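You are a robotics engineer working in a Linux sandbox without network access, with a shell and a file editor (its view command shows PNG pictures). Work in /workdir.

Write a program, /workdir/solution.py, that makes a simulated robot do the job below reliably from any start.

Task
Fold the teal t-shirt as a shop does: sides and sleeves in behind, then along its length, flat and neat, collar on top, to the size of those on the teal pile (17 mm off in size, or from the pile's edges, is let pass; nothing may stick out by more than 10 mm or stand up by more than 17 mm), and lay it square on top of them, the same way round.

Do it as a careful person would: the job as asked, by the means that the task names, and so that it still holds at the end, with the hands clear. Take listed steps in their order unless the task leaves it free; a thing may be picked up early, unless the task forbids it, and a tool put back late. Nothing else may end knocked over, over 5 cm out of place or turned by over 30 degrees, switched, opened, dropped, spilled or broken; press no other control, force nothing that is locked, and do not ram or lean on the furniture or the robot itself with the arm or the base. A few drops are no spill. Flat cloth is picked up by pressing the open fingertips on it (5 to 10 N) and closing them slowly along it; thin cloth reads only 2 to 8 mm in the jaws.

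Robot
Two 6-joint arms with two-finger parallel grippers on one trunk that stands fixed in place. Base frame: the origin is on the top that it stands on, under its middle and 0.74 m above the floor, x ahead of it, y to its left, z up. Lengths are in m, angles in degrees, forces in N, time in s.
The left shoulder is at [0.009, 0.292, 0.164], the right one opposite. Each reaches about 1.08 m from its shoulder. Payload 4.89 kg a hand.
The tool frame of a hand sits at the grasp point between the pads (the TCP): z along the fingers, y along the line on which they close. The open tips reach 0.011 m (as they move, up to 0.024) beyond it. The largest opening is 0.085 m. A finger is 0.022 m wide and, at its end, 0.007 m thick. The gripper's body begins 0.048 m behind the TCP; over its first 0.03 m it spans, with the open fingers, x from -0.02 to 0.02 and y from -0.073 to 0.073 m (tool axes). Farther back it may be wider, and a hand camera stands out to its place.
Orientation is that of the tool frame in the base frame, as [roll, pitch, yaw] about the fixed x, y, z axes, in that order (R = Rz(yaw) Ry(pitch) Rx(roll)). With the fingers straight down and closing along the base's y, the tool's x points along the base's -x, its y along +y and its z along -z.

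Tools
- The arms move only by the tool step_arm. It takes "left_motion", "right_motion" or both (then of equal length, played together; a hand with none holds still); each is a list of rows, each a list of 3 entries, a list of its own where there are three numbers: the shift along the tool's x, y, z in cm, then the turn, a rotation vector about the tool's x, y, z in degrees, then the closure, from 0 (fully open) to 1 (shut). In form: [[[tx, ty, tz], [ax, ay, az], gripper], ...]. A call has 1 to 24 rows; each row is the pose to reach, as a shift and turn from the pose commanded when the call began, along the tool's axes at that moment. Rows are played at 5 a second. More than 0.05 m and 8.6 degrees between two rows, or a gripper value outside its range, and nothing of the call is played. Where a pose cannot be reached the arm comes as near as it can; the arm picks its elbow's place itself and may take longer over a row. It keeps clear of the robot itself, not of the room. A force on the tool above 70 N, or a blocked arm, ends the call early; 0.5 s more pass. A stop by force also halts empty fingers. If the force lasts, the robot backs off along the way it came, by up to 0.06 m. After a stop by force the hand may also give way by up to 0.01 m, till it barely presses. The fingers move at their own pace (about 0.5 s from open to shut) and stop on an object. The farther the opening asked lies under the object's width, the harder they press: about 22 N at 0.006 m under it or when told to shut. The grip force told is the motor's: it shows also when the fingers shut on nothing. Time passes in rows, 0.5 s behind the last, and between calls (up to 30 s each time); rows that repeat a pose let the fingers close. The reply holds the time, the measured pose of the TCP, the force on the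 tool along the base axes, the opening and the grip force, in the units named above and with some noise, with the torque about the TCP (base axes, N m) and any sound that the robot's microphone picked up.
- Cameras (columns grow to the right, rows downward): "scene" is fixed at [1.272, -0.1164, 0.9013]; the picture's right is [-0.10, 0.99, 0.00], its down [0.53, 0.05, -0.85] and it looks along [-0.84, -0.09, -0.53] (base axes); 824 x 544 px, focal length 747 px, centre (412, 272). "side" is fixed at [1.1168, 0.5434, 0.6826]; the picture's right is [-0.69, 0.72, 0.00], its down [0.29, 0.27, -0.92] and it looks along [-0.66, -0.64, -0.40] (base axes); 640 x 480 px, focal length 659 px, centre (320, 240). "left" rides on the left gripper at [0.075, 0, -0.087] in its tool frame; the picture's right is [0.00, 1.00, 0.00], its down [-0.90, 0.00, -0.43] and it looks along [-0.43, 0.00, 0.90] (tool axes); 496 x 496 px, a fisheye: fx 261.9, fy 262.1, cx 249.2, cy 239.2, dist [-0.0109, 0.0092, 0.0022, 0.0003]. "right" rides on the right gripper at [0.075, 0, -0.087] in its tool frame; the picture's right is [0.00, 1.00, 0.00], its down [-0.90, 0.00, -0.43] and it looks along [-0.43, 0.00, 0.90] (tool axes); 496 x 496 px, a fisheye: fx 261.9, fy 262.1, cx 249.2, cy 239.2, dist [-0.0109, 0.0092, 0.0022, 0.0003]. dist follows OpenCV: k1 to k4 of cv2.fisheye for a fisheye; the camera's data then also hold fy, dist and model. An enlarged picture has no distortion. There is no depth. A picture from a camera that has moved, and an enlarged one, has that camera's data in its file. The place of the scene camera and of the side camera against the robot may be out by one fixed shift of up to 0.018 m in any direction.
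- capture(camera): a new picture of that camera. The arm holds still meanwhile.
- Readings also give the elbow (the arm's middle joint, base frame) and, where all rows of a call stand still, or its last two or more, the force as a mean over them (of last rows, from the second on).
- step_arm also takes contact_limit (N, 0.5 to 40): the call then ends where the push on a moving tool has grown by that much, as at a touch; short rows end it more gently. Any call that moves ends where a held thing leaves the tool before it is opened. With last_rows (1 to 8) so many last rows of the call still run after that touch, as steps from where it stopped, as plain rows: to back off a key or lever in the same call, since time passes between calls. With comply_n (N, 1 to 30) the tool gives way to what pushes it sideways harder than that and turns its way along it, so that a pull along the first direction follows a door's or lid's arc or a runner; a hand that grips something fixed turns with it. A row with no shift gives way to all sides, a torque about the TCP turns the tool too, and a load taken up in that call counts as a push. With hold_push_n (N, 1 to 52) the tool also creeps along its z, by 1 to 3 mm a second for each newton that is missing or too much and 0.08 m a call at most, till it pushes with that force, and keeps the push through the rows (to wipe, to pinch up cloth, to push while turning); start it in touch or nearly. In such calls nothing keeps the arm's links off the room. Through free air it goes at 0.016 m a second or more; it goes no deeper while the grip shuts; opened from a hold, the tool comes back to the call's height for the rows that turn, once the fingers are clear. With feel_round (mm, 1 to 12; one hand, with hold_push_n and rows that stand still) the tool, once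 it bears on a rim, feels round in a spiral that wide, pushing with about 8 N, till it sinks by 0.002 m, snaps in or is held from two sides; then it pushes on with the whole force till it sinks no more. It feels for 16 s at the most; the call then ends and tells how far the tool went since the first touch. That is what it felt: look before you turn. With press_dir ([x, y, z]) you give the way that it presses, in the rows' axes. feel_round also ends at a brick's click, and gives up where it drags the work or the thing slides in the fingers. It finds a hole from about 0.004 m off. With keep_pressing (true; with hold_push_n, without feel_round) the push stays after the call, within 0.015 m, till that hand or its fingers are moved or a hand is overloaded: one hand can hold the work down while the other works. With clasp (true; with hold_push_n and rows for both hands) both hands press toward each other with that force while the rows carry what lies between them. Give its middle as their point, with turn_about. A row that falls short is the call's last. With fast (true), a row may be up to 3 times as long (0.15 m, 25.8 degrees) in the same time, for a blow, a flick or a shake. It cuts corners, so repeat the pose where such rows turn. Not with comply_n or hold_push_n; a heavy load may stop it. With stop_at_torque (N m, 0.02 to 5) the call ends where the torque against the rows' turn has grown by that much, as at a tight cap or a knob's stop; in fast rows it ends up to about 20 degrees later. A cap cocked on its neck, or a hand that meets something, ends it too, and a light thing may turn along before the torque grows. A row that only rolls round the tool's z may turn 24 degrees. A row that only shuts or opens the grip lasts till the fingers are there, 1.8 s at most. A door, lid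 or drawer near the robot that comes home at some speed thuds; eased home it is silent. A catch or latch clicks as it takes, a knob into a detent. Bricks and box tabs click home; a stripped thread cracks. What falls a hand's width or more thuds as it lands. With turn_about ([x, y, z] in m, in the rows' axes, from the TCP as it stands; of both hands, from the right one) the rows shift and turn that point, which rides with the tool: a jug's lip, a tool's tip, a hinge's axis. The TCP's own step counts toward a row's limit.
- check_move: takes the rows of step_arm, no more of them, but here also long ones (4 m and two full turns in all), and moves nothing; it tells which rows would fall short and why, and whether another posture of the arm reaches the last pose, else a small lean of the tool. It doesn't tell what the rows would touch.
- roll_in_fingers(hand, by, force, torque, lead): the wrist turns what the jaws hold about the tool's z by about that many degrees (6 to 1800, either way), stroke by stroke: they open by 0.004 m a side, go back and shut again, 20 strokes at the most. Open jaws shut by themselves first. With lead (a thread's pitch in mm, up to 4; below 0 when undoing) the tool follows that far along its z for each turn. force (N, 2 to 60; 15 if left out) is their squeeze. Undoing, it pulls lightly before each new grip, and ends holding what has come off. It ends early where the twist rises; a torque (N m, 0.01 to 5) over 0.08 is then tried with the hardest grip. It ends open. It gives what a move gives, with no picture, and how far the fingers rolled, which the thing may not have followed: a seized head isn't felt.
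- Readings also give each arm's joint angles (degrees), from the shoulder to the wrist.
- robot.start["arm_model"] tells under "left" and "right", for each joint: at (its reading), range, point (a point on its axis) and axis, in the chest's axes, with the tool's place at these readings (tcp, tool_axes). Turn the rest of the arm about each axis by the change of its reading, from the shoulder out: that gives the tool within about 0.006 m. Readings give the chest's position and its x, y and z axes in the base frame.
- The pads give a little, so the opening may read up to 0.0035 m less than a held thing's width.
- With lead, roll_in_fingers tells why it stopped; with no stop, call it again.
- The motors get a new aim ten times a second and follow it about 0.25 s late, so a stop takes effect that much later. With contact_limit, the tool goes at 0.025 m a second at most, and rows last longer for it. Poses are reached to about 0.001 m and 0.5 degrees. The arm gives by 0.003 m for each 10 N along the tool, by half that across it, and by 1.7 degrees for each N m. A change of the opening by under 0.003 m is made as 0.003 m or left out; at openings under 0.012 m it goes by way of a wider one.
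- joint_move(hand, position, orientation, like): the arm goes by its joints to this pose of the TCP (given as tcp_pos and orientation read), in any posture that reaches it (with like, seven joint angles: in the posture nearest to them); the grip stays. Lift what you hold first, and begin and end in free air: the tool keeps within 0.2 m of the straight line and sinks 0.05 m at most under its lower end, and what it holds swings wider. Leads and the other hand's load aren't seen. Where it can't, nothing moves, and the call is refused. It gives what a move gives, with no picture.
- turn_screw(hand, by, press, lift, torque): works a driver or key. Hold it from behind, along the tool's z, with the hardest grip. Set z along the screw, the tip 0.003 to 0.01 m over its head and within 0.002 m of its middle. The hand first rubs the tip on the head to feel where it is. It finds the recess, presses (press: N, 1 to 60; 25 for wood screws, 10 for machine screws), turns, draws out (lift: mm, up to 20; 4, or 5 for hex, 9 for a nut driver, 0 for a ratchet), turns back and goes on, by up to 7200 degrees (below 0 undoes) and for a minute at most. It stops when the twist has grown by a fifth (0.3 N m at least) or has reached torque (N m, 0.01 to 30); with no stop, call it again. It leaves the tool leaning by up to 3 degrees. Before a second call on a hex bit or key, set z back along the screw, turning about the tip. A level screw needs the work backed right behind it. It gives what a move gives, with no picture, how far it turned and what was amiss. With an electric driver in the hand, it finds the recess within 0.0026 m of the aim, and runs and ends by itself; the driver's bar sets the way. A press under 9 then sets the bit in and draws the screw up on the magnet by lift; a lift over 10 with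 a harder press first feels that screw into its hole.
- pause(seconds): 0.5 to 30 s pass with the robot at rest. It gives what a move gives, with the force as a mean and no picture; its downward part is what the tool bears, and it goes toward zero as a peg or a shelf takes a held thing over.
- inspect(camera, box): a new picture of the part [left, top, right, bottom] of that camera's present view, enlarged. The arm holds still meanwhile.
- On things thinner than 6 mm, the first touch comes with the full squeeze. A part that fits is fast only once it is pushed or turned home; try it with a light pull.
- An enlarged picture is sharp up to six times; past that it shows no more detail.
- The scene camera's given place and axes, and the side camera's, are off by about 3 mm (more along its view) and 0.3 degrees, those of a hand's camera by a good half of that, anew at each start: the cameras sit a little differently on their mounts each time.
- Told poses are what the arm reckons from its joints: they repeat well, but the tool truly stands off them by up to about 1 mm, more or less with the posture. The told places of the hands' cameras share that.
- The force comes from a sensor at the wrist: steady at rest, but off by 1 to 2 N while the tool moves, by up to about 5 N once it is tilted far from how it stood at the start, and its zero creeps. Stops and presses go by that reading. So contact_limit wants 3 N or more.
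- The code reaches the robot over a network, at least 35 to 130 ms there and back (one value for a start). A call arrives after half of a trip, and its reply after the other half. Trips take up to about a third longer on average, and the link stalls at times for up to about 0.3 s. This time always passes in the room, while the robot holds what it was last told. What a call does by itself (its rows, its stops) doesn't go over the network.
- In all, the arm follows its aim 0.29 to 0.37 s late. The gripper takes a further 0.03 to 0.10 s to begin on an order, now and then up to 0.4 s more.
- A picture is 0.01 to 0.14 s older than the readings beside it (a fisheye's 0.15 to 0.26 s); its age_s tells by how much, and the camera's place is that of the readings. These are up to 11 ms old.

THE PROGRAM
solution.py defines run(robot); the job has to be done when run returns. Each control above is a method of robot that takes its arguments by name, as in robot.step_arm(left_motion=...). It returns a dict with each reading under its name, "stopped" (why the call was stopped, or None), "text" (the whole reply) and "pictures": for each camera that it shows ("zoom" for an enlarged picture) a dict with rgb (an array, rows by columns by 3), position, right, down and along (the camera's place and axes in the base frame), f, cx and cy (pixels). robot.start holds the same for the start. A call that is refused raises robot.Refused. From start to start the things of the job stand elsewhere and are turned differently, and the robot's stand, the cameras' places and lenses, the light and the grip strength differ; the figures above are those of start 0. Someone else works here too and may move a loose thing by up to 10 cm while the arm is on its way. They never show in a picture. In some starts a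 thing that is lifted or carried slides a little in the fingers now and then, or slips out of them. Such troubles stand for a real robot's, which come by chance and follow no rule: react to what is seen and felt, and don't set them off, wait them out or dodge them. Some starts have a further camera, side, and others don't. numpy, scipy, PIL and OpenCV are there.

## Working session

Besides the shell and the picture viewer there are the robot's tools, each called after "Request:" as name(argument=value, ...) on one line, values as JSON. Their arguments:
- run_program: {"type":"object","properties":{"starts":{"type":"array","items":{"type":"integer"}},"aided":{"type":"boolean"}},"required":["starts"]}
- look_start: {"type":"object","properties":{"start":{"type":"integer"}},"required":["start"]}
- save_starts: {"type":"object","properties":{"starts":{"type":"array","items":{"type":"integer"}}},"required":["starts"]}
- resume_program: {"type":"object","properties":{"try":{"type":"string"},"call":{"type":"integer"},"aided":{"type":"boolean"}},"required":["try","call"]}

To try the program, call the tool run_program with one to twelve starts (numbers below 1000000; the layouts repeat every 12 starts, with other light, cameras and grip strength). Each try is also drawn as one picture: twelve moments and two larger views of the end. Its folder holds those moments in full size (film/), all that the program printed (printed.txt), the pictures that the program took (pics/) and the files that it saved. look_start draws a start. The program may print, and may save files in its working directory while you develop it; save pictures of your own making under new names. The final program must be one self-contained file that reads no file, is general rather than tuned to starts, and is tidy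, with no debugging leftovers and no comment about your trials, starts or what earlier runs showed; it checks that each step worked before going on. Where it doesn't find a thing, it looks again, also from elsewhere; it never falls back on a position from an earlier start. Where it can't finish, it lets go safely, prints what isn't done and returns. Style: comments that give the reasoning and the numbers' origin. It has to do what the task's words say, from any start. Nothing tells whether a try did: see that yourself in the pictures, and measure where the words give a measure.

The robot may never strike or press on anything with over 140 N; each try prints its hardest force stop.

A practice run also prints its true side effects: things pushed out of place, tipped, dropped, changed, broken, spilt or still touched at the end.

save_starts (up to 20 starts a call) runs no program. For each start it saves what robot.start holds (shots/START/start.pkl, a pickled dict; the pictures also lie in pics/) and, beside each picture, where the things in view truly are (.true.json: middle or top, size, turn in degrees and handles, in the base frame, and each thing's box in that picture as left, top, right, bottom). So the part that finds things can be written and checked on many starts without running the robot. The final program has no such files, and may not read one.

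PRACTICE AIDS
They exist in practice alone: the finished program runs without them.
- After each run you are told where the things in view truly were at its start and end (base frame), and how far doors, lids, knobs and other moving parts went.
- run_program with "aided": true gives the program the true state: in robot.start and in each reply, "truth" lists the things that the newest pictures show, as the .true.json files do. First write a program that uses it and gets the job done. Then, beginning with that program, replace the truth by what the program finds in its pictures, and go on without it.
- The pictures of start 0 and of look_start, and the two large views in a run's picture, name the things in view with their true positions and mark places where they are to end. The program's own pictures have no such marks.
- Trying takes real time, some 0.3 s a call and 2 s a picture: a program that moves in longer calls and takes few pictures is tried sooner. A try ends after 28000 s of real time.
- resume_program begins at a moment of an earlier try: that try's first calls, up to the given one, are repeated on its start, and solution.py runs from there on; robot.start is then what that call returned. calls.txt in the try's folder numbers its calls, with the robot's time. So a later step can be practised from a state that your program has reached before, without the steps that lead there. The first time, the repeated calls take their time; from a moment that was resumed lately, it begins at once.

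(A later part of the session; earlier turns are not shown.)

```bash
cd /workdir && sed -n 1,380p src/job.py
```

```text
# ---------------------------------------------------------------- the job

PILE_TOP = 0.042     # two shirts of 0.021 m
WIDTH = 0.179        # of the strip; the last fold and the patting add about 0.01 m
SHOULDERS = 0.115    # the spread shirt's shoulders lie at this x, as near the mast as the hands can work
TOLERANCE = 0.017    # in size, from the pile's edges and in height
HIGHEST = PILE_TOP + 0.021 + TOLERANCE
STATION = 0.36       # the last fold is made along this x: 0.05 m inside the nearest front edge, clear of the bases
STRIP = symmetric(np.array([0.5j * WIDTH, 0.387 + 0.5j * WIDTH, 0.403 + 0.057j, NECK, 0.404 + 0.03j, 0.40 + 0.005j]))


def own(hand, corner):
    """That corner of the pattern on this hand's side, with the collar towards the robot."""
    return corner if hand == 'right' else np.conj(corner)


def bite(place, inward, depth=0.022, like=0.0):
    """A grip on an edge: one finger `depth` in on the cloth, the other 0.008 m off it on the top.

    Deeper bites gather a bunch that stays in the cloth.
    """
    return place + depth * inward, inward, depth + 0.008, like


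def sliding_tracks(hand, motions, height, opening):
    """The ways (poses, rods) in which a hand can take both fingertips through (place, angle), best first."""
    found = []
    for tilt, yaw in product((0, -12, 12, -24, 24, -34, 34, -44, 44), (-20, -45, 0, -70, 20, 45, -110)):
        yaw, dip = SIDE[hand] * yaw - motions[-1][1] / 2, 0.011 * abs(np.sin(np.radians(tilt)))
        track = np.array([pose(place, height + dip, yaw + angle, tilt * heading(yaw + angle), opening)
                          for place, angle in motions])
        rods, broken = arm_rods(hand, np.r_[track, track + pose(0j, 0.07)])
        if broken.max() < 1e-6:
            found.append((track, rods))
    return found


def whole_top(picture, z):
    """A coarse view of all of the top that the arms can reach."""
    return View([picture], z, 0.35 + 0j, 0.35 + 0.9j, 0.002)


def parked(hand, work=0j):
    """Out of the way of the other hand, which works at that place."""
    return pose(0.42 + 1j * SIDE[hand] * max(0.5, SIDE[hand] * work.imag + 0.35), 0.3, opening=0.04)


class Job:
    def __init__(self, robot):
        self.arms = Arms(robot)
        self.pile = None            # its middle and the direction of its collar
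        self.front = 0.56           # the top's front edge, or as much of a deeper top as is used
        self.shirt_at = None        # where to look for the shirt first
        self.home = None            # where the pile belongs, while it is slid away from there
        self.print_on_pile = None   # once the shirt lies there folded: its print in the pile's frame
        self.last_held = []         # where the corners lie that were last held
        self.chance = np.random.default_rng(0)      # so that a grip that failed is not tried over and over

    # ------------------------------------------------------------ looking

    def look(self, centre, half, z=0.003, holder=None, height=0.38):
        """A view of the top around `centre` from straight above; the other arm goes out of the way."""
        arms = self.arms
        if holder:
            hand = OTHER[holder]
        else:       # near the middle the hand that is farther in looks, so that the arms do not cross
            hand = min(HANDS, key=lambda h: arms.place(h).real - 1.5 * SIDE[h] * centre.imag)
        # The camera sits 0.075 m on the robot's side of the fingers.
        above = pose(np.clip(centre.real, 0.2, 0.42) + 0.08 + 1j * centre.imag, height, opening=0.04)
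        rise = {h: arms.moved(h, up=max(0, 0.14 - arms.height(h))) for h in HANDS}
        ways = {hand: [rise[hand], above]}
        if not holder and abs(arms.place(OTHER[hand]) - parked(OTHER[hand])[:2] @ [1, 1j]) > 0.02:
            middle = (rise[OTHER[hand]] + parked(OTHER[hand])) / 2
            ways = {hand: [rise[hand], rise[hand] + pose(0j, 0.05), above],
                    OTHER[hand]: [rise[OTHER[hand]], middle, parked(OTHER[hand])]}
        arms.move(ways)
        wide = arms.picture(hand)
        u, v, _ = project(wide, centre + np.array([half, -half, np.conj(half), -np.conj(half)]), z)
        last = wide['rgb'].shape[0] - 1
        box = [int(np.clip(edge, 0, last)) for edge in (u.min(), v.min(), u.max(), v.max())]
        self.pictures = [wide, arms.picture(hand, box)]
        return View(self.pictures, z, centre, half + 0.06 + 0.1j)

    def survey(self):
        """Look over the whole top from both hands; returns their wide pictures."""
        arms = self.arms
        arms.move({hand: [arms.moved(hand, up=max(0, 0.2 - arms.height(hand))),
                          pose(0.4 + 0.34j * SIDE[hand], 0.38, opening=0.04)] for hand in HANDS})
        return [arms.picture(hand) for hand in HANDS]

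    def pile_box(self, margin=0.0):
        middle, turn = self.pile
        return middle + turn * (PILE_BOX + margin * (np.sign(PILE_BOX.real) + 1j * np.sign(PILE_BOX.imag)))

    def pile_search(self):
        """Look where the pile should be, then around: someone may have moved it by 0.1 m, or a slide
        may have ended on the way home. Yields the place each time there are new pictures of it.
        """
        middle = self.pile[0]
        on_the_way = np.linspace(middle, self.home[0], 4)[1:] if self.home else []
        for place in (middle, middle + 0.08, middle - 0.1j, middle + 0.1j, *on_the_way):
            self.look(place, 0.16 + 0.16j, PILE_TOP, height=0.3)
            yield place

    def find_pile(self):
        return any(self.update_pile(self.pictures, place) for place in self.pile_search())

    def look_at_pile(self):
        """Measure the pile closely, by the print of whichever shirt is on top."""
        if self.print_on_pile:
            self.check_packet(TOLERANCE - 0.001)
        elif not self.find_pile():
            raise Trouble('the pile is not to be seen')
        log_pile(self)  #D

    def update_pile(self, pictures, near):
        """Take the pile's place from these pictures; returns whether they show it."""
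        seen = find_piles(View(pictures, PILE_TOP - 0.003, near, 0.24 + 0.24j))
        seen = [pile for pile in seen if abs(pile[0] - near) < 0.14]
        if seen:
            self.pile = min(seen, key=lambda pile: abs(pile[0] - near))
        return bool(seen)

    def get_bearings(self):
        """Find the pile, the top's front edge and the shirt."""
        pictures = self.survey()
        for place in (None, 0.3 + 0j, 0.3 + 0.62j, 0.3 - 0.62j):
            if place is not None:
                self.look(place, 0.25 + 0.25j)
                pictures.append(self.pictures[0])
            piles = [pile for picture in pictures for pile in find_piles(whole_top(picture, PILE_TOP - 0.003))]
            if piles:
                break
        else:
            raise Trouble('no pile was found')
        self.pile = piles[0]
        self.front = min(0.56, *(whole_top(picture, 0.0).front for picture in pictures))
        if not self.locate_shirt(pictures):
            raise Trouble('the shirt is not to be seen')
        log('bearings', self.pile, self.front, self.shirt_at, self.work_y())  #D

    def shirt_outlines(self, view):
        """The outlines of cloth in the view, without the pile (its lower shirt stands out a little)."""
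        pile = view.inside(view.covered_by(self.pile_box(0.015), PILE_TOP))
        return view.outlines(view.cloth & ~pile, 0.008)

    def locate_shirt(self, pictures):
        """Note where these pictures show the most cloth beside the pile; returns whether they show any."""
        lines = [line for picture in pictures for line in self.shirt_outlines(whole_top(picture, 0.0))]
        if lines:
            self.shirt_at = max(lines, key=area).mean()
        return bool(lines)

    def look_at_shirt(self, z=0.003, half=0.25 + 0.27j, holder=None, height=0.38):
        """The view and the outline of the shirt, which is searched for if it has gone."""
        for again in (False, True, True):
            if again and not self.locate_shirt(self.survey()):
                break
            view = self.look(self.shirt_at, half, z, holder, height)
            if not self.home:
                self.update_pile(self.pictures[:1], self.pile[0])
            lines = self.shirt_outlines(view)
            if lines:
                line = min(lines, key=lambda line: abs(line.mean() - self.shirt_at))
                log_view(self, view, line)  #D
                if holder or abs(line.mean() - self.shirt_at) < 0.15:
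                    return view, Outline(line)
            elif holder:
                break
        raise Trouble('the shirt is not where it should be')

    def work_y(self):
        """The y nearest the middle at which the spread shirt clears the pile by a finger's room."""
        hem = SHOULDERS + 0.41
        hands = np.linspace(0.4, hem, 6) + 0.255j          # where they let go of the sleeves
        room = np.r_[hem - SHIRT[::8], hands, np.conj(hands)]
        box = self.pile_box()
        return next((y for y in np.arange(0, 0.2, 0.01) * -np.sign(self.pile[0].imag)
                     if distance_to(box, room + 1j * y).min() > 0.045), -0.2 * np.sign(self.pile[0].imag))

    # ------------------------------------------------------------ spreading the shirt

    def take_first(self, choices, hover=0.07):
        """Park one hand and pinch with the other, by the first (hand, grip) in reach; returns that hand."""
        arms = self.arms
        for hand, grip in choices:
            idle, aside = OTHER[hand], parked(OTHER[hand], grip[0])
            if arms.choose({hand: grip}, aside):
                arms.move({idle: [arms.moved(idle, up=max(0, 0.12 - arms.height(idle))), aside]})
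                self.last_held = [grip[0]]
                arms.pinch({hand: grip}, hover=hover)
                return hand
        raise Trouble('no corner of the shirt can be reached')

    def take_loose_corner(self, outline):
        """Pinch a corner that sticks out of the heap, clear of the pile; returns the hand."""
        centre = outline.points.mean()
        corners = outline.corners() + [(place, way(centre - place), 180) for place in outline.points[::25]]
        corners = [corner for corner in corners if corner[0].real < self.front - 0.015
                   and distance_to(self.pile_box(), corner[0])[0] > 0.07 and abs(corner[0]) > 0.1]

        def cost(corner):
            """Best is a sharp corner far out, not close to an arm's base, and not one that has just led nowhere."""
            place, _, angle = corner
            return (angle / 2000 - abs(place - centre) + max(0, 0.2 - abs(place.real + 1j * abs(place.imag) - BASE))
                    + any(abs(place - other) < 0.12 for other in self.last_held) + self.chance.uniform(0, 0.01))
        return self.take_first([(hand, bite(place, inward)) for place, inward, _ in sorted(corners, key=cost)
                                for hand in ('right', 'left') if SIDE[hand] * place.imag > -0.14], hover=0.13)

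    def lay_tail(self, holder):
        """Hang the shirt from one hand and lay its tail down in a line towards that hand's side."""
        arms, hand, side = self.arms, OTHER[holder], SIDE[holder]
        tail = 0.36 + 1j * (self.work_y() - 0.16 * side)
        # No two corners are more than 0.5 m apart, so at 0.56 m the shirt hangs free. Going down
        # as fast as along lays it out without dragging.
        hung = pose(tail, 0.56)
        arms.move({holder: [arms.moved(holder, up=max(0, 0.3 - arms.height(holder))), hung, hung, hung],
                   hand: [parked(hand), pose(tail + 0.06 - 0.36j * side, 0.3, opening=0.04)]})
        arms.move({holder: [pose(tail + 0.02j * side, 0.5), pose(tail + 0.1j * side, 0.44),
                            pose(tail + 0.38j * side, 0.18, lean=-20j * side)]}, step=[0.03, 0.04, 0.047])
        self.shirt_at = tail - 0.03 + 0.05j * side

    def take_far_end(self, holder):
        """With the other hand, pinch what hangs lowest from this one: a sleeve's tip or a hem corner."""
        arms, hand = self.arms, OTHER[holder]
        self.lay_tail(holder)
        _, outline = self.look_at_shirt(half=0.17 + 0.2j, holder=holder, height=0.3)
        line = outline.points
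        i = np.argmax(np.abs(line - arms.place(holder)))
        inward = way(way(line[(i + 14) % len(line)] - line[i]) + way(line[i - 14] - line[i])
                     + 0.3 * way(line.mean() - line[i]))
        arms.pinch({hand: bite(line[i], inward)})

    def pair(self, x, z, span, lean=0.0):
        """Poses for both hands side by side over the work place."""
        return {hand: pose(x + 1j * (self.y + SIDE[hand] * span / 2), z, lean=complex(lean)) for hand in HANDS}

    def follow(self, *pairs, **options):
        self.arms.move({hand: [pair[hand] for pair in pairs] for hand in HANDS}, **options)

    def hang_taut(self):
        """Lift the shirt with both hands and spread them till it is just taut; returns their span."""
        arms, self.y = self.arms, self.work_y()
        span = min(0.44, norm(arms.pose['left'][:3] - arms.pose['right'][:3]))
        self.follow({hand: arms.moved(hand, up=0.05) for hand in HANDS}, *[self.pair(0.36, 0.4, span)] * 4)

        def pull():
            return (arms.force('right') - arms.force('left'))[1]
        slack = pull()
        while span < 0.55:
            span += 0.02
            self.follow(*[self.pair(0.36, 0.4, span)] * 3)
            log('span', span, pull() - slack)  #D
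            if pull() - slack > 2:      # the two readings part by about 4 N for 0.015 m of stretch
                log('taut', span, pull() - slack)  #D
                return span - (pull() - slack) / 270 - 0.004
        raise Trouble('a hand has lost the shirt')

    def take_far_corners(self, outline):
        """Get hold of two corners that are as far apart as the shirt allows; returns their span."""
        hand = self.take_loose_corner(outline)
        for _ in range(3):
            self.take_far_end(hand)
            span = self.hang_taut()
            if span > 0.43:
                return span
            self.arms.move({hand: [self.arms.moved(hand, by * 1j * SIDE[hand], opening=0.04) for by in (0, 0.1)]})
            hand = OTHER[hand]
        raise Trouble('the shirt is tangled')

    def lay_outwards(self, span):
        """Lay the shirt down with the hands going away from the robot; they keep hold."""
        end = self.front - 0.035
        start = max(0.22, end - 0.31)
        self.follow(*[self.pair(start, 0.37, span)] * 4)
        self.follow(self.pair(start + 0.02, 0.29, span, -10), self.pair(end, 0.012, span, -20), step=[0.03, 0.04])
        self.shirt_at = end - 0.17 + 1j * self.y

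    def lay_by_sleeves(self):
        """Lay the shirt, held by both sleeves, on its face with the collar towards the robot.

        The shoulders hang down from between the hands and would end under the shirt. So the body is
        first drawn straight till they all but touch the top; then the hands go back 0.07 m as they
        come down. That lays the shoulders out in front of a pleat, which is then drawn out.
        """
        span = self.hang_taut() - 0.02
        self.follow(*[self.pair(0.595, 0.39, span)] * 4)
        self.follow(*[self.pair(x, z, span, lean) for x, z, lean in (
            (0.57, 0.325, -10), (0.335, 0.165, -25), (0.365, 0.125, -25), (0.405, 0.011, -25))], step=[0.025, 0.035, 0.025, 0.03])
        self.arms.let_go({hand: 1j * SIDE[hand] for hand in HANDS})
        self.shirt_at = 0.4 + 1j * self.y
        self.draw_out(self.look_at_shirt()[1].points)

    def draw_out(self, line):
        """Pinch both shoulders and draw them towards the robot; the hem follows by about 0.04 m."""
        middle, spots = (line.imag.min() + line.imag.max()) / 2, {}
        for hand in HANDS:
            edge = line[np.abs(line.imag - middle - 0.08 * SIDE[hand]) < 0.004]
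            if not len(edge):
                raise Trouble('the shirt did not spread')
            spots[hand] = bite(edge[np.argmin(edge.real)], 1 + 0j, 0.02, -90.0 * SIDE[hand])
        self.arms.pinch(spots)
        goals = {hand: SHOULDERS + 1j * (self.y + 0.08 * SIDE[hand]) - self.arms.place(hand) for hand in HANDS}
        self.arms.move({hand: [self.arms.moved(hand, part * by, up) for part, up in ((0.2, 0.02), (0.85, 0.02), (1, 0.008))]
                        for hand, by in goals.items()}, step=0.025)
        self.arms.let_go(dict.fromkeys(HANDS, -1), 0.018)
        self.shirt_at = SHOULDERS + 0.18 + 1j * self.y

    def take_sleeves(self, span, keeper, face_up=False):
        """From a hold on two far corners, get each sleeve's tip into its own hand.

        Held by a sleeve and the opposite hem corner, the shirt lies down folded once, with the
        other sleeve flat on the robot's side. If its print is down, the held sleeve is in the
        right hand for the job. `keeper` is a hand known to hold a sleeve, or None. Returns the hand
        that took the flat sleeve.
        """
        arms = self.arms
        for _ in range(5):
            self.lay_outwards(span)
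            held = {hand: arms.place(hand) for hand in HANDS}
            self.last_held = list(held.values())
            arms.let_go({hand: 1j * SIDE[hand] for hand in HANDS if hand != keeper})
            if keeper:
                arms.move({keeper: arms.moved(keeper, lean=-10 - 30j * SIDE[keeper])})
            view, outline = self.look_at_shirt(holder=keeper, height=0.34)

            def expected(left, right, corner):
                turn = way((held['right'] - held['left']) / (right - left))
                origin = (held['left'] + held['right'] - turn * (left + right)) / 2
                return Corner(outline, corner, origin, turn, 0.13, 0.19)

            def again(hand, inward):
                return bite(outline.outermost(held[hand], -inward, 0.06) or held[hand], inward)
            sleeves = {'left': expected(np.conj(SLEEVE), HEM, SLEEVE),
                       'right': expected(np.conj(HEM), SLEEVE, np.conj(SLEEVE))}
            hems = {hand: expected(SLEEVE, np.conj(SLEEVE), np.conj(own(OTHER[hand], HEM))) for hand in HANDS}
            margin = {hand: max(sleeves[hand].score - 0.65, hems[hand].score - 0.7) for hand in HANDS}
            if keeper and margin[keeper] <= 0:
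                arms.let_go({keeper: 1j * SIDE[keeper]})
                keeper = None
            hand = keeper or max(HANDS, key=lambda h: max(sleeves[h].score, hems[h].score))
            free, sleeve, hem = OTHER[hand], sleeves[hand], hems[hand]
            face_up = face_up or view.shows_print(outline.points)
            log('diagonal', keeper, [c.score for c in (*sleeves.values(), *hems.values())], face_up)  #D
            if hem.score > max(0.7, sleeve.score + 0.1):        # held by both sleeves
                grips = {free: bite(hem.place, hem.inward)}
                arms.pinch(grips if keeper else {**grips, hand: again(hand, -1j * SIDE[hand])})
            elif sleeve.score <= 0.65:
                raise Trouble('no sleeve came to lie flat')
            else:
                flat, lying = bite(sleeve.place, sleeve.inward), again(hand, heading(-110 * SIDE[hand]))
                if not face_up:
                    arms.pinch({free: flat} if keeper else {free: flat, hand: lying})
                    return free
                if keeper:
                    arms.let_go({keeper: 1j * SIDE[keeper]})
                hand = self.take_first([(hand, flat), (free, lying)])       # the sleeves must change hands
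                self.take_far_end(hand)
            keeper, span, face_up = hand, self.hang_taut(), False
        raise Trouble('the sleeves could not be told apart')

    def spread(self, afresh):
        """Get the shirt flat on its face, collar towards the robot; returns its origin, turn and outline.

        A sleeve first caught in the heap is often twisted in the jaws, and stays so when it is pinched
        again. So each further round keeps the sleeve that was last taken flat and lets the other fall.
        With `afresh` the shirt is first taken as a heap however it lies, so that what has failed is not repeated.
        """
        arms, self.y, taken_flat = self.arms, self.work_y(), None
        for _ in range(5):
            view, outline = self.look_at_shirt()
            origin, turn, fit = fit_shirt(outline)
            tips, hems, necks = ({hand: Corner(outline, own(hand, corner), origin, turn, 0.06) for hand in HANDS}
                                 for corner in (SLEEVE, HEM, NECK))
            laid, face_up = not afresh and fit > 0.5 and abs(degrees(-turn)) < 35, view.shows_print(outline.points)
            log('lie', fit, degrees(-turn), laid, face_up, [[c.score for c in d.values()] for d in (tips, hems, necks)], area(outline.points) / area(SHIRT))  #D
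            if laid and not face_up and all(corner.score > 0.7 for pair in (tips, hems, necks) for corner in pair.values()):
                origin, collar = (np.mean([corner.place for corner in pair.values()]) for pair in (hems, necks))
                log('length', abs(collar - origin), origin)  #D
                if abs(collar - origin) > 0.405:        # no pleat is left
```

```bash
cd /workdir && sed -n 381,740p src/job.py
```

```text
                    return origin, way(collar - origin), outline
            keepers = [hand for hand in HANDS if tips[hand].score > 0.7 and hems[OTHER[hand]].score > 0.5]
            if laid and keepers:
                keeper = taken_flat if taken_flat in keepers else keepers[0]
                arms.pinch({hand: bite(corner.place, corner.inward)
                            for hand, corner in ((keeper, tips[keeper]), (OTHER[keeper], hems[OTHER[keeper]]))})
                taken_flat = self.take_sleeves(self.hang_taut(), keeper, face_up)
            else:
                taken_flat = self.take_sleeves(self.take_far_corners(outline), None)
            self.lay_by_sleeves()
            afresh = False
        raise Trouble('the shirt did not come to lie flat')

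    # ------------------------------------------------------------ folding

    def roll_over(self, goals, levels):
        """Draw the held edges to their goals low over the shirt, and let go at height `level`.

        Kept low, the flap stays taut and the fold rolls along; from a high arc it falls in pleats.
        """
        arms = self.arms
        shift = {hand: goal - arms.place(hand) for hand, goal in goals.items()}
        arms.move({hand: [arms.moved(hand, part * by, up) for part, up in (
            (min(0.2, 0.03 / abs(by)), 0.03), (0.75, 0.028 + levels[hand]), (1, levels[hand]))]
            for hand, by in shift.items()}, step=0.028)
        arms.let_go({hand: way(by) for hand, by in shift.items()})

    def fold_sides(self, origin, turn, outline):
        """Fold each side in with its sleeve; returns the origin and turn of the strip.

        After each fold the frame is fitted to the folds made so far, so that the second comes
        parallel to the first and the strip's width away from it.
        """
        done = np.abs(STRIP.imag) < 0.07
        for hand, farther, level in zip(HANDS, (0.004, 0.018), (0.012, 0.018)):
            outward = turn * own(hand, 1j)
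            tip, hem = (Corner(outline, own(hand, corner), origin, turn, 0.06) for corner in (SLEEVE, HEM))
            log('side', tip.score, hem.score)  #D
            if tip.score < 0.55 or hem.score < 0.55:
                raise Trouble('a side of the shirt does not lie flat')
            spots = {hand: bite(tip.place, -outward, 0.018),        # the hem's grip: a finger's half width up
                     OTHER[hand]: bite(hem.place + 0.013 * turn, -outward, 0.018)}
            self.arms.pinch(spots, hover=0.06)
            # To the mirror image in the fold line, and a little farther: the cloth held came from
            # farther out, and the second flap drags the narrower shirt along.
            self.roll_over({h: spot[0] - outward * (2 * ((spot[0] - origin) / outward).real - WIDTH + farther)
                            for h, spot in spots.items()}, {hand: level, OTHER[hand]: 0.008})
            self.shirt_at = origin + 0.21 * turn
            _, outline = self.look_at_shirt()
            log_edges('side', outline, origin, turn)  #D
            done |= own(hand, STRIP).imag > 0
            origin, turn, off = outline.fit(STRIP[done], tangents(STRIP)[done], origin, turn, (0.04, 0.03, 0.02, 0.012, 0.012))
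            log_edges('refit', outline, origin, turn)  #D
        local = (outline.points - origin) / turn
        log('strip', agreement(off), off.max(), np.ptp(local.real), np.ptp(local.imag))  #D
        inject('sides')  #D
        if not 0.17 < np.ptp(local.imag) < 0.197 or np.ptp(local.real) < 0.4:
            raise Trouble('the sides are not folded in neatly')
        return origin, turn

    # ------------------------------------------------------------ onto the pile

    def slide(self, tracks, force):
        """Press the open fingertips down and take what lies under them along over the smooth top."""
        arms = self.arms
        arms.press({hand: track[0] for hand, track in tracks.items()}, force)
        arms.move({hand: track[1:] + pose(0j, arms.height(hand) - track[0][2]) for hand, track in tracks.items()},
                  step=0.03, exact=min(map(len, tracks.values())) - 1)
        arms.move({hand: arms.moved(hand, up=0.08) for hand in tracks})

    def swing_strip(self, origin, turn, side):
        """Turn the strip by both its ends till its hem points to that side; returns its origin and turn.

        It turns about a point near its hem, so that the collar clears the arm's base. It ends with
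        its hem near the middle, where both hands can work one behind the other.
        """
        collar = 'left' if side < 0 else 'right'
        pivot, angle, end = origin + 0.12 * turn, degrees(-1j * side / turn), STATION - 0.05j * side
        frames = [(pivot - 0.12 * turn * heading(a), a) for a in np.linspace(0, angle, 7)] + [(end, angle)]
        ways = [sliding_tracks(hand, [(at + along * turn * heading(a), a) for at, a in frames], 0.008, 0.04)
                for hand, along in ((collar, 0.385), (OTHER[collar], 0.04))]
        for (first, first_rods), (second, second_rods) in product(*ways):
            if overlap(first_rods, second_rods).max() < 1e-6:
                self.slide({collar: first, OTHER[collar]: second}, 3)
                return end, -1j * side
        raise Trouble('the arms have no room to turn the strip')

    def slide_pile(self, middle, turn):
        """Slide and turn the pile to there, looking after each go.

        It turns only from x = 0.35 m outwards, where its corners clear the arms' bases, and a
        twentieth less than the fingers do. Under less than 5 N its shirts shift on each other.
        """
        for _ in range(4):
            start, angle = self.pile[0], degrees(turn / self.pile[1])
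            if abs(start - middle) < 0.01 and abs(angle) < 4:
                return
            first, last = (complex(max(0.35, place.real), place.imag) if abs(start - middle) > 0.1 else place
                           for place in (start, middle))
            motions = [(start, 0), *((first + part * (last - first), part * angle * 1.05) for part in np.arange(7) / 6),
                       (middle, angle * 1.05)]
            for hand in sorted(HANDS, key=lambda hand: -SIDE[hand] * (start + middle).imag):
                tracks = sliding_tracks(hand, motions, PILE_TOP + (0.02 if self.print_on_pile else 0.006), WIDEST)
                if tracks:
                    break
            else:
                raise Trouble('the arms have no room to slide the pile')
            self.arms.move({OTHER[hand]: parked(OTHER[hand], middle)})
            self.slide({hand: tracks[0][0]}, 5.5)
            self.pile = (middle, turn)
            self.look_at_pile()
        raise Trouble('the pile does not slide as it should')

    def look_at_strip(self, origin, turn):
        """The strip's origin, turn and outline, fitted anew from about there."""
        self.shirt_at = origin + 0.21 * turn
        _, outline = self.look_at_shirt()
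        origin, turn, off = outline.fit(STRIP, tangents(STRIP), outline.points.mean() - turn * STRIP.mean(), turn,
                                        (0.06, 0.04, 0.03, 0.02, 0.012, 0.012))
        log_edges('strip', outline, origin, turn); log('fit', agreement(off), agreement(off / 2), off.max())  #D
        if agreement(off / 2) < 0.8:
            raise Trouble('the strip has come apart')
        return origin, turn, outline

    def across(self, direction):
        """For each hand the way to its side of the strip: the one on the pile's side works nearer the robot."""
        outward = 1j * direction * np.sign((1j * direction).real)
        return {hand: -outward * SIDE[hand] * np.sign(self.pile[1].imag) for hand in HANDS}

    def take_end(self, outline, origin, outward, depth, aside=None, rake=0.0):
        """Pinch the end of the strip that points `outward`, with each hand `aside` from the middle line.

        Without `aside` the fingers end flush with the side folds: farther in, the outer one would run
        into a fold's open end and stay caught there. Returns how far the grips lie from the pile's
        fold end, and each one's place about that. An end that lies askew has to be carried so, or
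        the strip swings to one side.
        """
        local, spots, sides = (outline.points - origin) / outward, {}, []
        for hand, across in self.across(outward).items():
            out = local.imag * (across / outward).imag
            off = aside or out[local.real > local.real.max() - 0.035].max() - 0.01
            edge = local.real[np.abs(out - off) < 0.004]
            if not len(edge) or off < 0.05:
                raise Trouble('the strip has come apart')
            spots[hand] = (*bite(origin + edge.max() * outward + off * across, -outward, depth,
                                 -180.0 * SIDE[hand] * (across.real > 0)), rake)   # the cameras point away from each other
            sides.append((off + 0.002) * np.sign((across / self.pile[1]).imag))     # a little wider, to keep it taut
        self.arms.pinch(spots, 0.004, least=0.0018)
        ahead = np.array([((self.arms.place(hand) - self.pile[0]) / self.pile[1]).real for hand in HANDS])
        return -ahead.mean() - PILE_HALF.real, ahead - ahead.mean() + 1j * np.array(sides)

    def over_pile(self, path, holds, **options):
        """Move both hands through (distance from the pile's fold end, height above the pile, lean back)."""
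        middle, turn = self.pile
        self.arms.move({hand: [pose(middle + turn * (ahead + hold - PILE_HALF.real), PILE_TOP + up,
                                    self.arms.pose[hand][3], -lean * turn) for ahead, up, lean in path]
                        for hand, hold in zip(HANDS, holds)}, **options)

    def lay_hem_on_pile(self, origin, turn, outline):
        """Lay the strip's hem half on the pile; lifted first, it does not drag the pile along."""
        if abs((origin - self.pile[0]) / self.pile[1] + PILE_HALF.real + 0.05) > 0.04:
            raise Trouble('the shirt and the pile are out of line')
        _, holds = self.take_end(outline, origin, -turn, 0.023)
        inject('held')  #D
        self.over_pile([(-0.03, 0.04, 0), (0.02, 0.14, 0), (0.05, 0.175, 0)], holds, step=0.025)
        self.over_pile([(0.178, 0.008, 0)], holds, step=0.02)
        self.arms.let_go(dict.fromkeys(HANDS, self.pile[1]), 0.018, 0.018)

    def fold_collar_over(self):
        """Bring the collar half, which still lies on the top, over onto the hem half."""
        middle, turn = self.pile
        self.shirt_at = middle - 0.2 * turn
        _, outline = self.look_at_shirt()
        log_pile(self)  #D
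        top, beyond = STRIP.real > 0.3, ((middle - outline.points) / turn).real.max()
        origin, along, off = outline.fit(STRIP[top], tangents(STRIP)[top], middle - turn * (beyond - NECK.real), -turn)
        log_edges('foot', outline, origin, along); log('beyond', beyond - PILE_HALF.real, agreement(off / 2), (origin + 0.3 * along - middle) / turn, degrees(-along / turn))  #D
        # What is left beyond the pile has to reach its far end, with 0.01 m for the bend.
        if (abs(beyond - 3 * PILE_HALF.real - 0.01) > 0.025 or agreement(off / 2) < 0.7
                or abs(((origin + 0.3 * along - middle) / turn).imag) > 0.025):
            raise Trouble('the hem half does not lie right on the pile')
        inject('hem')  #D
        reach, holds = self.take_end(outline, origin, along, 0.029, 0.068, 6)      # on the shoulders
        log('reach', reach, holds)  #D
        self.over_pile([(-reach - 0.003, 0.0, -10), (0.055 - reach, 0.045, -10)], holds, step=0.025)
        holds = -np.conj(holds)
        # Over in one swing: a low way scrapes the sleeves back, and on a slow high one they fall open.
        swing = ((-0.26, 0.74, 0), (0.44, 0.82, 15), (0.97, 0.36, 30), (1.01, 0.18, 30), (1.01, 0.18, 30))
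        self.over_pile([(ahead * reach, up * reach, lean) for ahead, up, lean in swing], holds, step=0.148, fast=True)
        self.over_pile([(reach + 0.004, 0.018, 30)], holds, step=0.02)
        self.arms.let_go(dict.fromkeys(HANDS, turn), 0.018, 0.018)

    def look_at_packet(self):
        """The print's place and turn, and the outline, of the folded shirt on the pile."""
        for place in self.pile_search():
            prints = find_piles(View(self.pictures, PILE_TOP + 0.024, place, 0.24 + 0.24j), 0.6)
            view = View(self.pictures, PILE_TOP + 0.016, place, 0.24 + 0.24j)       # its edges bulge at half height
            if view.outlines(view.cloth, 0.01): log_view(self, view, view.outlines(view.cloth, 0.01)[0]); log_placed(self, view)  #D
            if prints:
                return (*prints[0], view.outlines(view.cloth, 0.01)[0])
        raise Trouble('the shirt does not lie face up on the pile')

    def check_packet(self, limit):
        """See that the shirt lies square on the pile; from then on its print tells where the pile is."""
        known, self.print_on_pile = self.print_on_pile, None
        place, along, line = self.look_at_packet()
        if known:
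            self.pile = (place - along / known[1] * known[0], along / known[1])
        middle, turn = self.pile
        place, along, line = (place - middle) / turn, along / turn, xy((line - middle) / turn)
        over = np.array([line.max(0), -line.min(0)]) - xy(PILE_HALF)
        log('packet', place, degrees(along), 'over', over, 'larger', over.sum(0)); log_pile(self)  #D
        inject('recheck' if known else 'packet')  #D
        # This shirt's print lies 0.015 m nearer the collar than those of the pile.
        if max(*np.abs(over).ravel(), *np.abs(over.sum(0))) > limit or abs(place - 0.015) > 0.022 or abs(degrees(along)) > 10:
            raise Trouble('the shirt does not lie square on the pile')
        self.print_on_pile = (place, along)

    def packet_height(self):
        """The top of the shirt on the pile, seen level from beyond its fold end at the height allowed."""
        middle, turn = self.pile
        hand = 'left' if turn.imag < 0 else 'right'
        # Leaning 45 degrees with the camera underneath, that is 0.025 m above the fingertips and 0.13 m behind them.
        level = pose(middle - 0.2 * turn, HIGHEST - 0.025, degrees(turn), 45 * turn, WIDEST)
        self.arms.move({OTHER[hand]: parked(OTHER[hand], middle)})
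        self.arms.move({hand: [self.arms.moved(hand, up=max(0, 0.15 - self.arms.height(hand))),
                               level + pose(0j, 0.1), level]}, exact=1)
        wide = self.arms.picture(hand)
        u, v, _ = project(wide, middle + 0.15j * turn * np.array([1, -1]), np.array([-0.04, 0.15]))
        pictures = [wide, self.arms.picture(hand, [int(edge) for edge in (u.min(), v.min(), u.max(), v.max())])]
        self.arms.move({hand: level + pose(0j, 0.1)})
        # The view is laid on the upright plane through the pile's middle, with the real part upwards.
        frame = np.array([UP, [*xy(1j * turn), 0], [*xy(-turn), 0]])
        view = View([{**picture, 'position': frame @ (picture['position'] - np.r_[xy(middle), 0]),
                      **{axis: frame @ picture[axis] for axis in ('right', 'down', 'along')}} for picture in pictures],
                    0.0, 0.03 + 0j, 0.1 + 0.15j, 0.0006)
        lines = view.outlines(view.pale_teal, 0.005)
        if not lines:
            raise Trouble('the pile is not to be seen')
        cv2.imwrite('h%02d.jpg' % _N[0], cv2.polylines(np.ascontiguousarray(view.rgb[:, :, ::-1]), [view.cells(lines[0])], True, (0, 255, 255), 1))  #D
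        log('HEIGHT', lines[0].real.max(), [t['top_z'] for t in truth(self)])  #D
        return lines[0].real.max()

    def pat(self):
        """Pat the shirt flat with both open fingertips, down to 0.012 m above the pile: that takes about 3 N."""
        middle, turn = self.pile
        hand = 'left' if middle.imag > 0 else 'right'
        yaw = (degrees(turn) + 90 + 20 * SIDE[hand]) % 180 - 90 - 20 * SIDE[hand]
        taps = [pose(middle + turn * complex(x, y), PILE_TOP + up - drawn_back(WIDEST), yaw, opening=WIDEST)
                for x in (-0.085, -0.03, 0.025, 0.075) for y in (0.03, -0.03)
                for up in (0.055, 0.012, 0.012, 0.012, 0.055, 0.055)]       # repeated, as the arm cuts corners
        self.arms.move({OTHER[hand]: parked(OTHER[hand])})
        self.arms.move({hand: [taps[0] + pose(0j, 0.03)] + taps + [taps[-1] + pose(0j, 0.05)]})

    def fold_onto_pile(self, origin, turn):
        """Fold the strip along its length onto the pile, which is slid up to its hem for that."""
        self.look_at_pile()
        origin, turn, _ = self.look_at_strip(*self.swing_strip(origin, turn, np.sign(self.pile[0].imag)))
        self.look_at_pile()
        if abs(origin.real - STATION) > 0.03 or abs(turn.real) > 0.12:      # else the pile would go too near the edge
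            raise Trouble('the strip did not turn as it should')
        self.home = self.home or self.pile
        self.slide_pile(origin - turn * (PILE_HALF.real + 0.05), -turn)
        self.lay_hem_on_pile(*self.look_at_strip(origin, turn))
        self.fold_collar_over()
        for _ in range(2):
            self.pat()
            shots(self, (*xy(self.pile[0]), 0.05))  #D
            if self.packet_height() < HIGHEST - 0.002:      # what the cameras may be off by
                return self.check_packet(TOLERANCE - 0.003)
        raise Trouble('the shirt does not lie flat on the pile')

    def return_pile(self):
        if self.home:
            self.slide_pile(*self.home)
            self.home = None

    # ------------------------------------------------------------ when a step has gone wrong

    def put_down(self):
        """Empty both hands; a shirt that hangs from one is lowered beside the pile first."""
        arms = self.arms
        holder = next((hand for hand in HANDS if arms.holds(hand) and arms.height(hand) > 0.04), None)
        arms.move({hand: [arms.moved(hand, opening=0.04), arms.moved(hand, up=max(0, 0.16 - arms.height(hand)), opening=0.04)]
                   for hand in HANDS if hand != holder})
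        if holder:
            place = 0.35 - 1j * np.sign(self.pile[0].imag) * max(0, 0.35 - abs(self.pile[0].imag))
            hung, end = pose(place - 0.08, 0.48), place + 0.09       # in a line: a tall heap is hard to pinch
            arms.move({OTHER[holder]: parked(OTHER[holder], place)})
            arms.move({holder: [arms.moved(holder, up=max(0, 0.35 - arms.height(holder))), hung, hung, hung,
                                pose(end, 0.05), pose(end, 0.05, opening=0.04), pose(end, 0.2, opening=0.04)]})
            self.shirt_at = place

    def pinch_on_pile(self):
        """Take hold of whatever lies on the pile, near its middle."""
        middle, turn = self.pile
        hand = 'left' if middle.imag > 0 else 'right'
        spot = middle + turn * (0.02 + complex(*self.chance.uniform(-0.02, 0.02, 2)))
        self.arms.move({OTHER[hand]: parked(OTHER[hand])})
        self.arms.pinch({hand: (spot, turn, 0.05, 0.0, 0.0, 40, PILE_TOP)}, 0.012, 0.09)
        return hand

    def clear_pile(self):
        """Lift the shirt off the pile if it lies there, and put the pile back where it belongs.

        The pile is bare when a print shows there and the shirt is seen somewhere else.
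        """
        for go in range(5):
            print_shows, beside = self.find_pile(), self.locate_shirt(self.survey())
            if print_shows and beside:
                return self.return_pile()
            self.home = self.home or self.pile          # the fingers may drag it
            with suppress(Trouble):
                hand = self.take_loose_corner(self.look_at_shirt()[1]) if beside and go % 2 else self.pinch_on_pile()
                self.arms.move({hand: self.arms.moved(hand, up=0.05)})
            self.put_down()
        raise Trouble('the shirt does not come off the pile')

    def attempt(self, after_trouble):
        if after_trouble:
            self.put_down()
        if self.shirt_at is None:
            self.get_bearings()
        if not self.print_on_pile:
            if after_trouble:
                self.clear_pile()
            self.fold_onto_pile(*self.fold_sides(*self.spread(after_trouble)))
        elif after_trouble:
            self.look_at_pile()
        self.return_pile()

    def run(self):
        """Returns what went wrong last if the job is not done, else None."""
        problem = None
        for _ in range(20):
            try:
                self.attempt(problem is not None)
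                shots(self, (*xy(self.pile[0]), 0.05))  #D
                return None
            except Trouble as trouble:
                problem = trouble
                log('TROUBLE', trouble, self.arms.reply['clock'])  #D
                if self.home: shots(self, (*xy(self.pile[0]), 0.05), 0.22)  #D
                if self.arms.reply['clock'] > V['until']: break  #D
                if self.arms.reply['clock'] > 2700:       # a whole attempt takes about 400 s
                    break
        with suppress(Trouble):
            self.put_down()
            if self.home and not self.print_on_pile:
                self.clear_pile()
        return problem


def run(robot):
    debug_start(robot)  #D
    job = Job(robot)
    problem = job.run()
    log('END', problem, job.arms.reply['clock'])  #D
    if problem:
        print(f'The shirt is not folded and laid on the pile: {problem}.')
```

```bash
cd /workdir && cat dev/debug.py | head -150; ls runs | tail -15; grep -h -E "^.{0,14}(packet|beyond|HEIGHT|PILE|pile)" runs/043*/printed.txt | head -120
```

```text
import time, traceback
V={}; _N=[0,time.time()]
def _f(x):
    if isinstance(x,(complex,np.complexfloating)): return '%.3f%+.3fj'%(x.real,x.imag)
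    if isinstance(x,(float,np.floating)): return '%.3f'%x if abs(x)<10 else '%.1f'%x
    if isinstance(x,(list,tuple,np.ndarray)): return '('+' '.join(map(_f,x))+')'
    return str(x)
def log(*a):
    with open('log.txt','a') as o: o.write(' '.join(map(_f,a))+'\n')
def log_step(s,aims,missed):
    R=s.reply; _N.append(0); del _N[3:]
    log('  step',len(next(iter(aims.values()))),'t',R['clock'],'real',round(time.time()-_N[1]),R['stopped'] or '','err',missed,*[(h[0],R[h+'_tcp_pos'],np.round(s.force(h),1).tolist().__repr__(),'%.4f'%s.width(h)) for h in aims],'top',[t['top_z'] for t in R.get('truth') or [] if t['name']=='teal t-shirt'])
    if missed>0.01 or R['stopped']: log('TEXT',[l[:200] for l in R['text'].split('\n') if 'short' in l])
def truth(job,name='teal t-shirt'):
    return [t for t in (getattr(job.arms,'seen',None) or []) if t['name']==name]
def log_view(job,view,line):
    im=np.ascontiguousarray(view.rgb[:,:,::-1]); _N[0]+=1
    cv2.polylines(im,[view.cells(line)],True,(0,255,255),1)
    for t in truth(job):
        log('TRUTH view',_N[0],'t',job.arms.reply['clock'],t['own_corners'],t['neck'],'top',t['top_z'],'open',t['lies_open'],'rect',[abs(complex(*t['corners'][k][:2])-complex(*t['corners'][k+1][:2])) for k in(0,1)])
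        for k,p in enumerate(t['own_corners']+[t['neck']]): cv2.putText(im,str(k),tuple(map(int,view.cells(np.array([complex(*p[:2])]))[0]+[-5,5])),0,0.5,(0,0,255),2)
    if not truth(job): log('view',_N[0],'t',job.arms.reply['clock'])
    cv2.imwrite('v%02d.jpg'%_N[0],im,[cv2.IMWRITE_JPEG_QUALITY,92])
def log_pile(job):
    log('pile',job.pile[0],degrees(job.pile[1]),[(t['centre'],t['yaw']+90) for t in truth(job,'folded teal t-shirt')])
def log_edges(name,outline,o,r):
    L=(outline.points-o)/r; out=[]
    for s in np.arange(0.02,L.real.max()-0.03,0.04):
        k=np.abs(L.real-s)<0.004
        if k.any(): out.append('%d/%d'%(L.imag[k].min()*1e3,L.imag[k].max()*1e3))
    ends=['%d/%d'%(L.real[k].min()*1e3,L.real[k].max()*1e3) for t in(-0.08,-0.05,0,0.05,0.08) for k in[np.abs(L.imag-t)<0.004] if k.any()]
    log('EDGES',name,o,degrees(r),'sides',*out,'ends',*ends)
def shots(job,c,r=0.17):
    for cam,pic in _CAMS.items():
        u,v,_=project(pic,np.array([complex(c[0],c[1])]),c[2]); u,v=u.item(),v.item(); k=r*pic['f']/norm(np.array(c)-pic['position']); H,W=pic['rgb'].shape[:2]
        box=[int(max(0,u-k)),int(max(0,v-k*0.8)),int(min(W-1,u+k)),int(min(H-1,v+k*0.8))]
        if box[2]-box[0]>40 and box[3]-box[1]>40:
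            p=job.arms.picture(cam,box); _N[0]+=1; cv2.imwrite('s%02d.jpg'%_N[0],p['rgb'][:,:,::-1])
    for t in truth(job): log('TRUTH shot',_N[0],'top',t['top_z'])
_CAMS={}
def debug_start(robot):
    for c in('scene','side'):
        if c in robot.start.get('pictures',{}): _CAMS[c]=robot.start['pictures'][c]
    V.update(variants(robot)); log('V',V)
_run=run
def run(robot):
    try: _run(robot)
    except Exception: log(traceback.format_exc())
def log_placed(job,view):
    T=sorted(truth(job,'folded teal t-shirt'),key=lambda t:-t['centre'][2]); m,r=(complex(*T[0]['centre'][:2]),heading(T[0]['yaw']+90)) if T else job.pile
    log_edges('placed',Outline(view.outlines(view.cloth,0.01)[0]),m-r*PILE_HALF.real,r)
    for t in truth(job): log('FINAL top',t['top_z'],'corners',[(complex(*c[:2])-m)/r for c in t['corners']],'own',[(complex(*c[:2])-m)/r for c in t['own_corners']],'pile moved',(m-job.pile[0])/r)
def final(j):
    view=j.look(j.pile[0],0.16+0.16j,PILE_TOP+0.012,height=0.3)
    log_view(j,view,view.outlines(view.cloth,0.01)[0]); log_placed(j,view)
    shots(j,(*xy(j.pile[0]),0.05))
042_start211
042_start212
042_start213
043_start205
043_start214
043_start215
043_start216
043_start217
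043_start218
043_start219
043_start220
043_start221
043_start222
043_start223
043_start224
```

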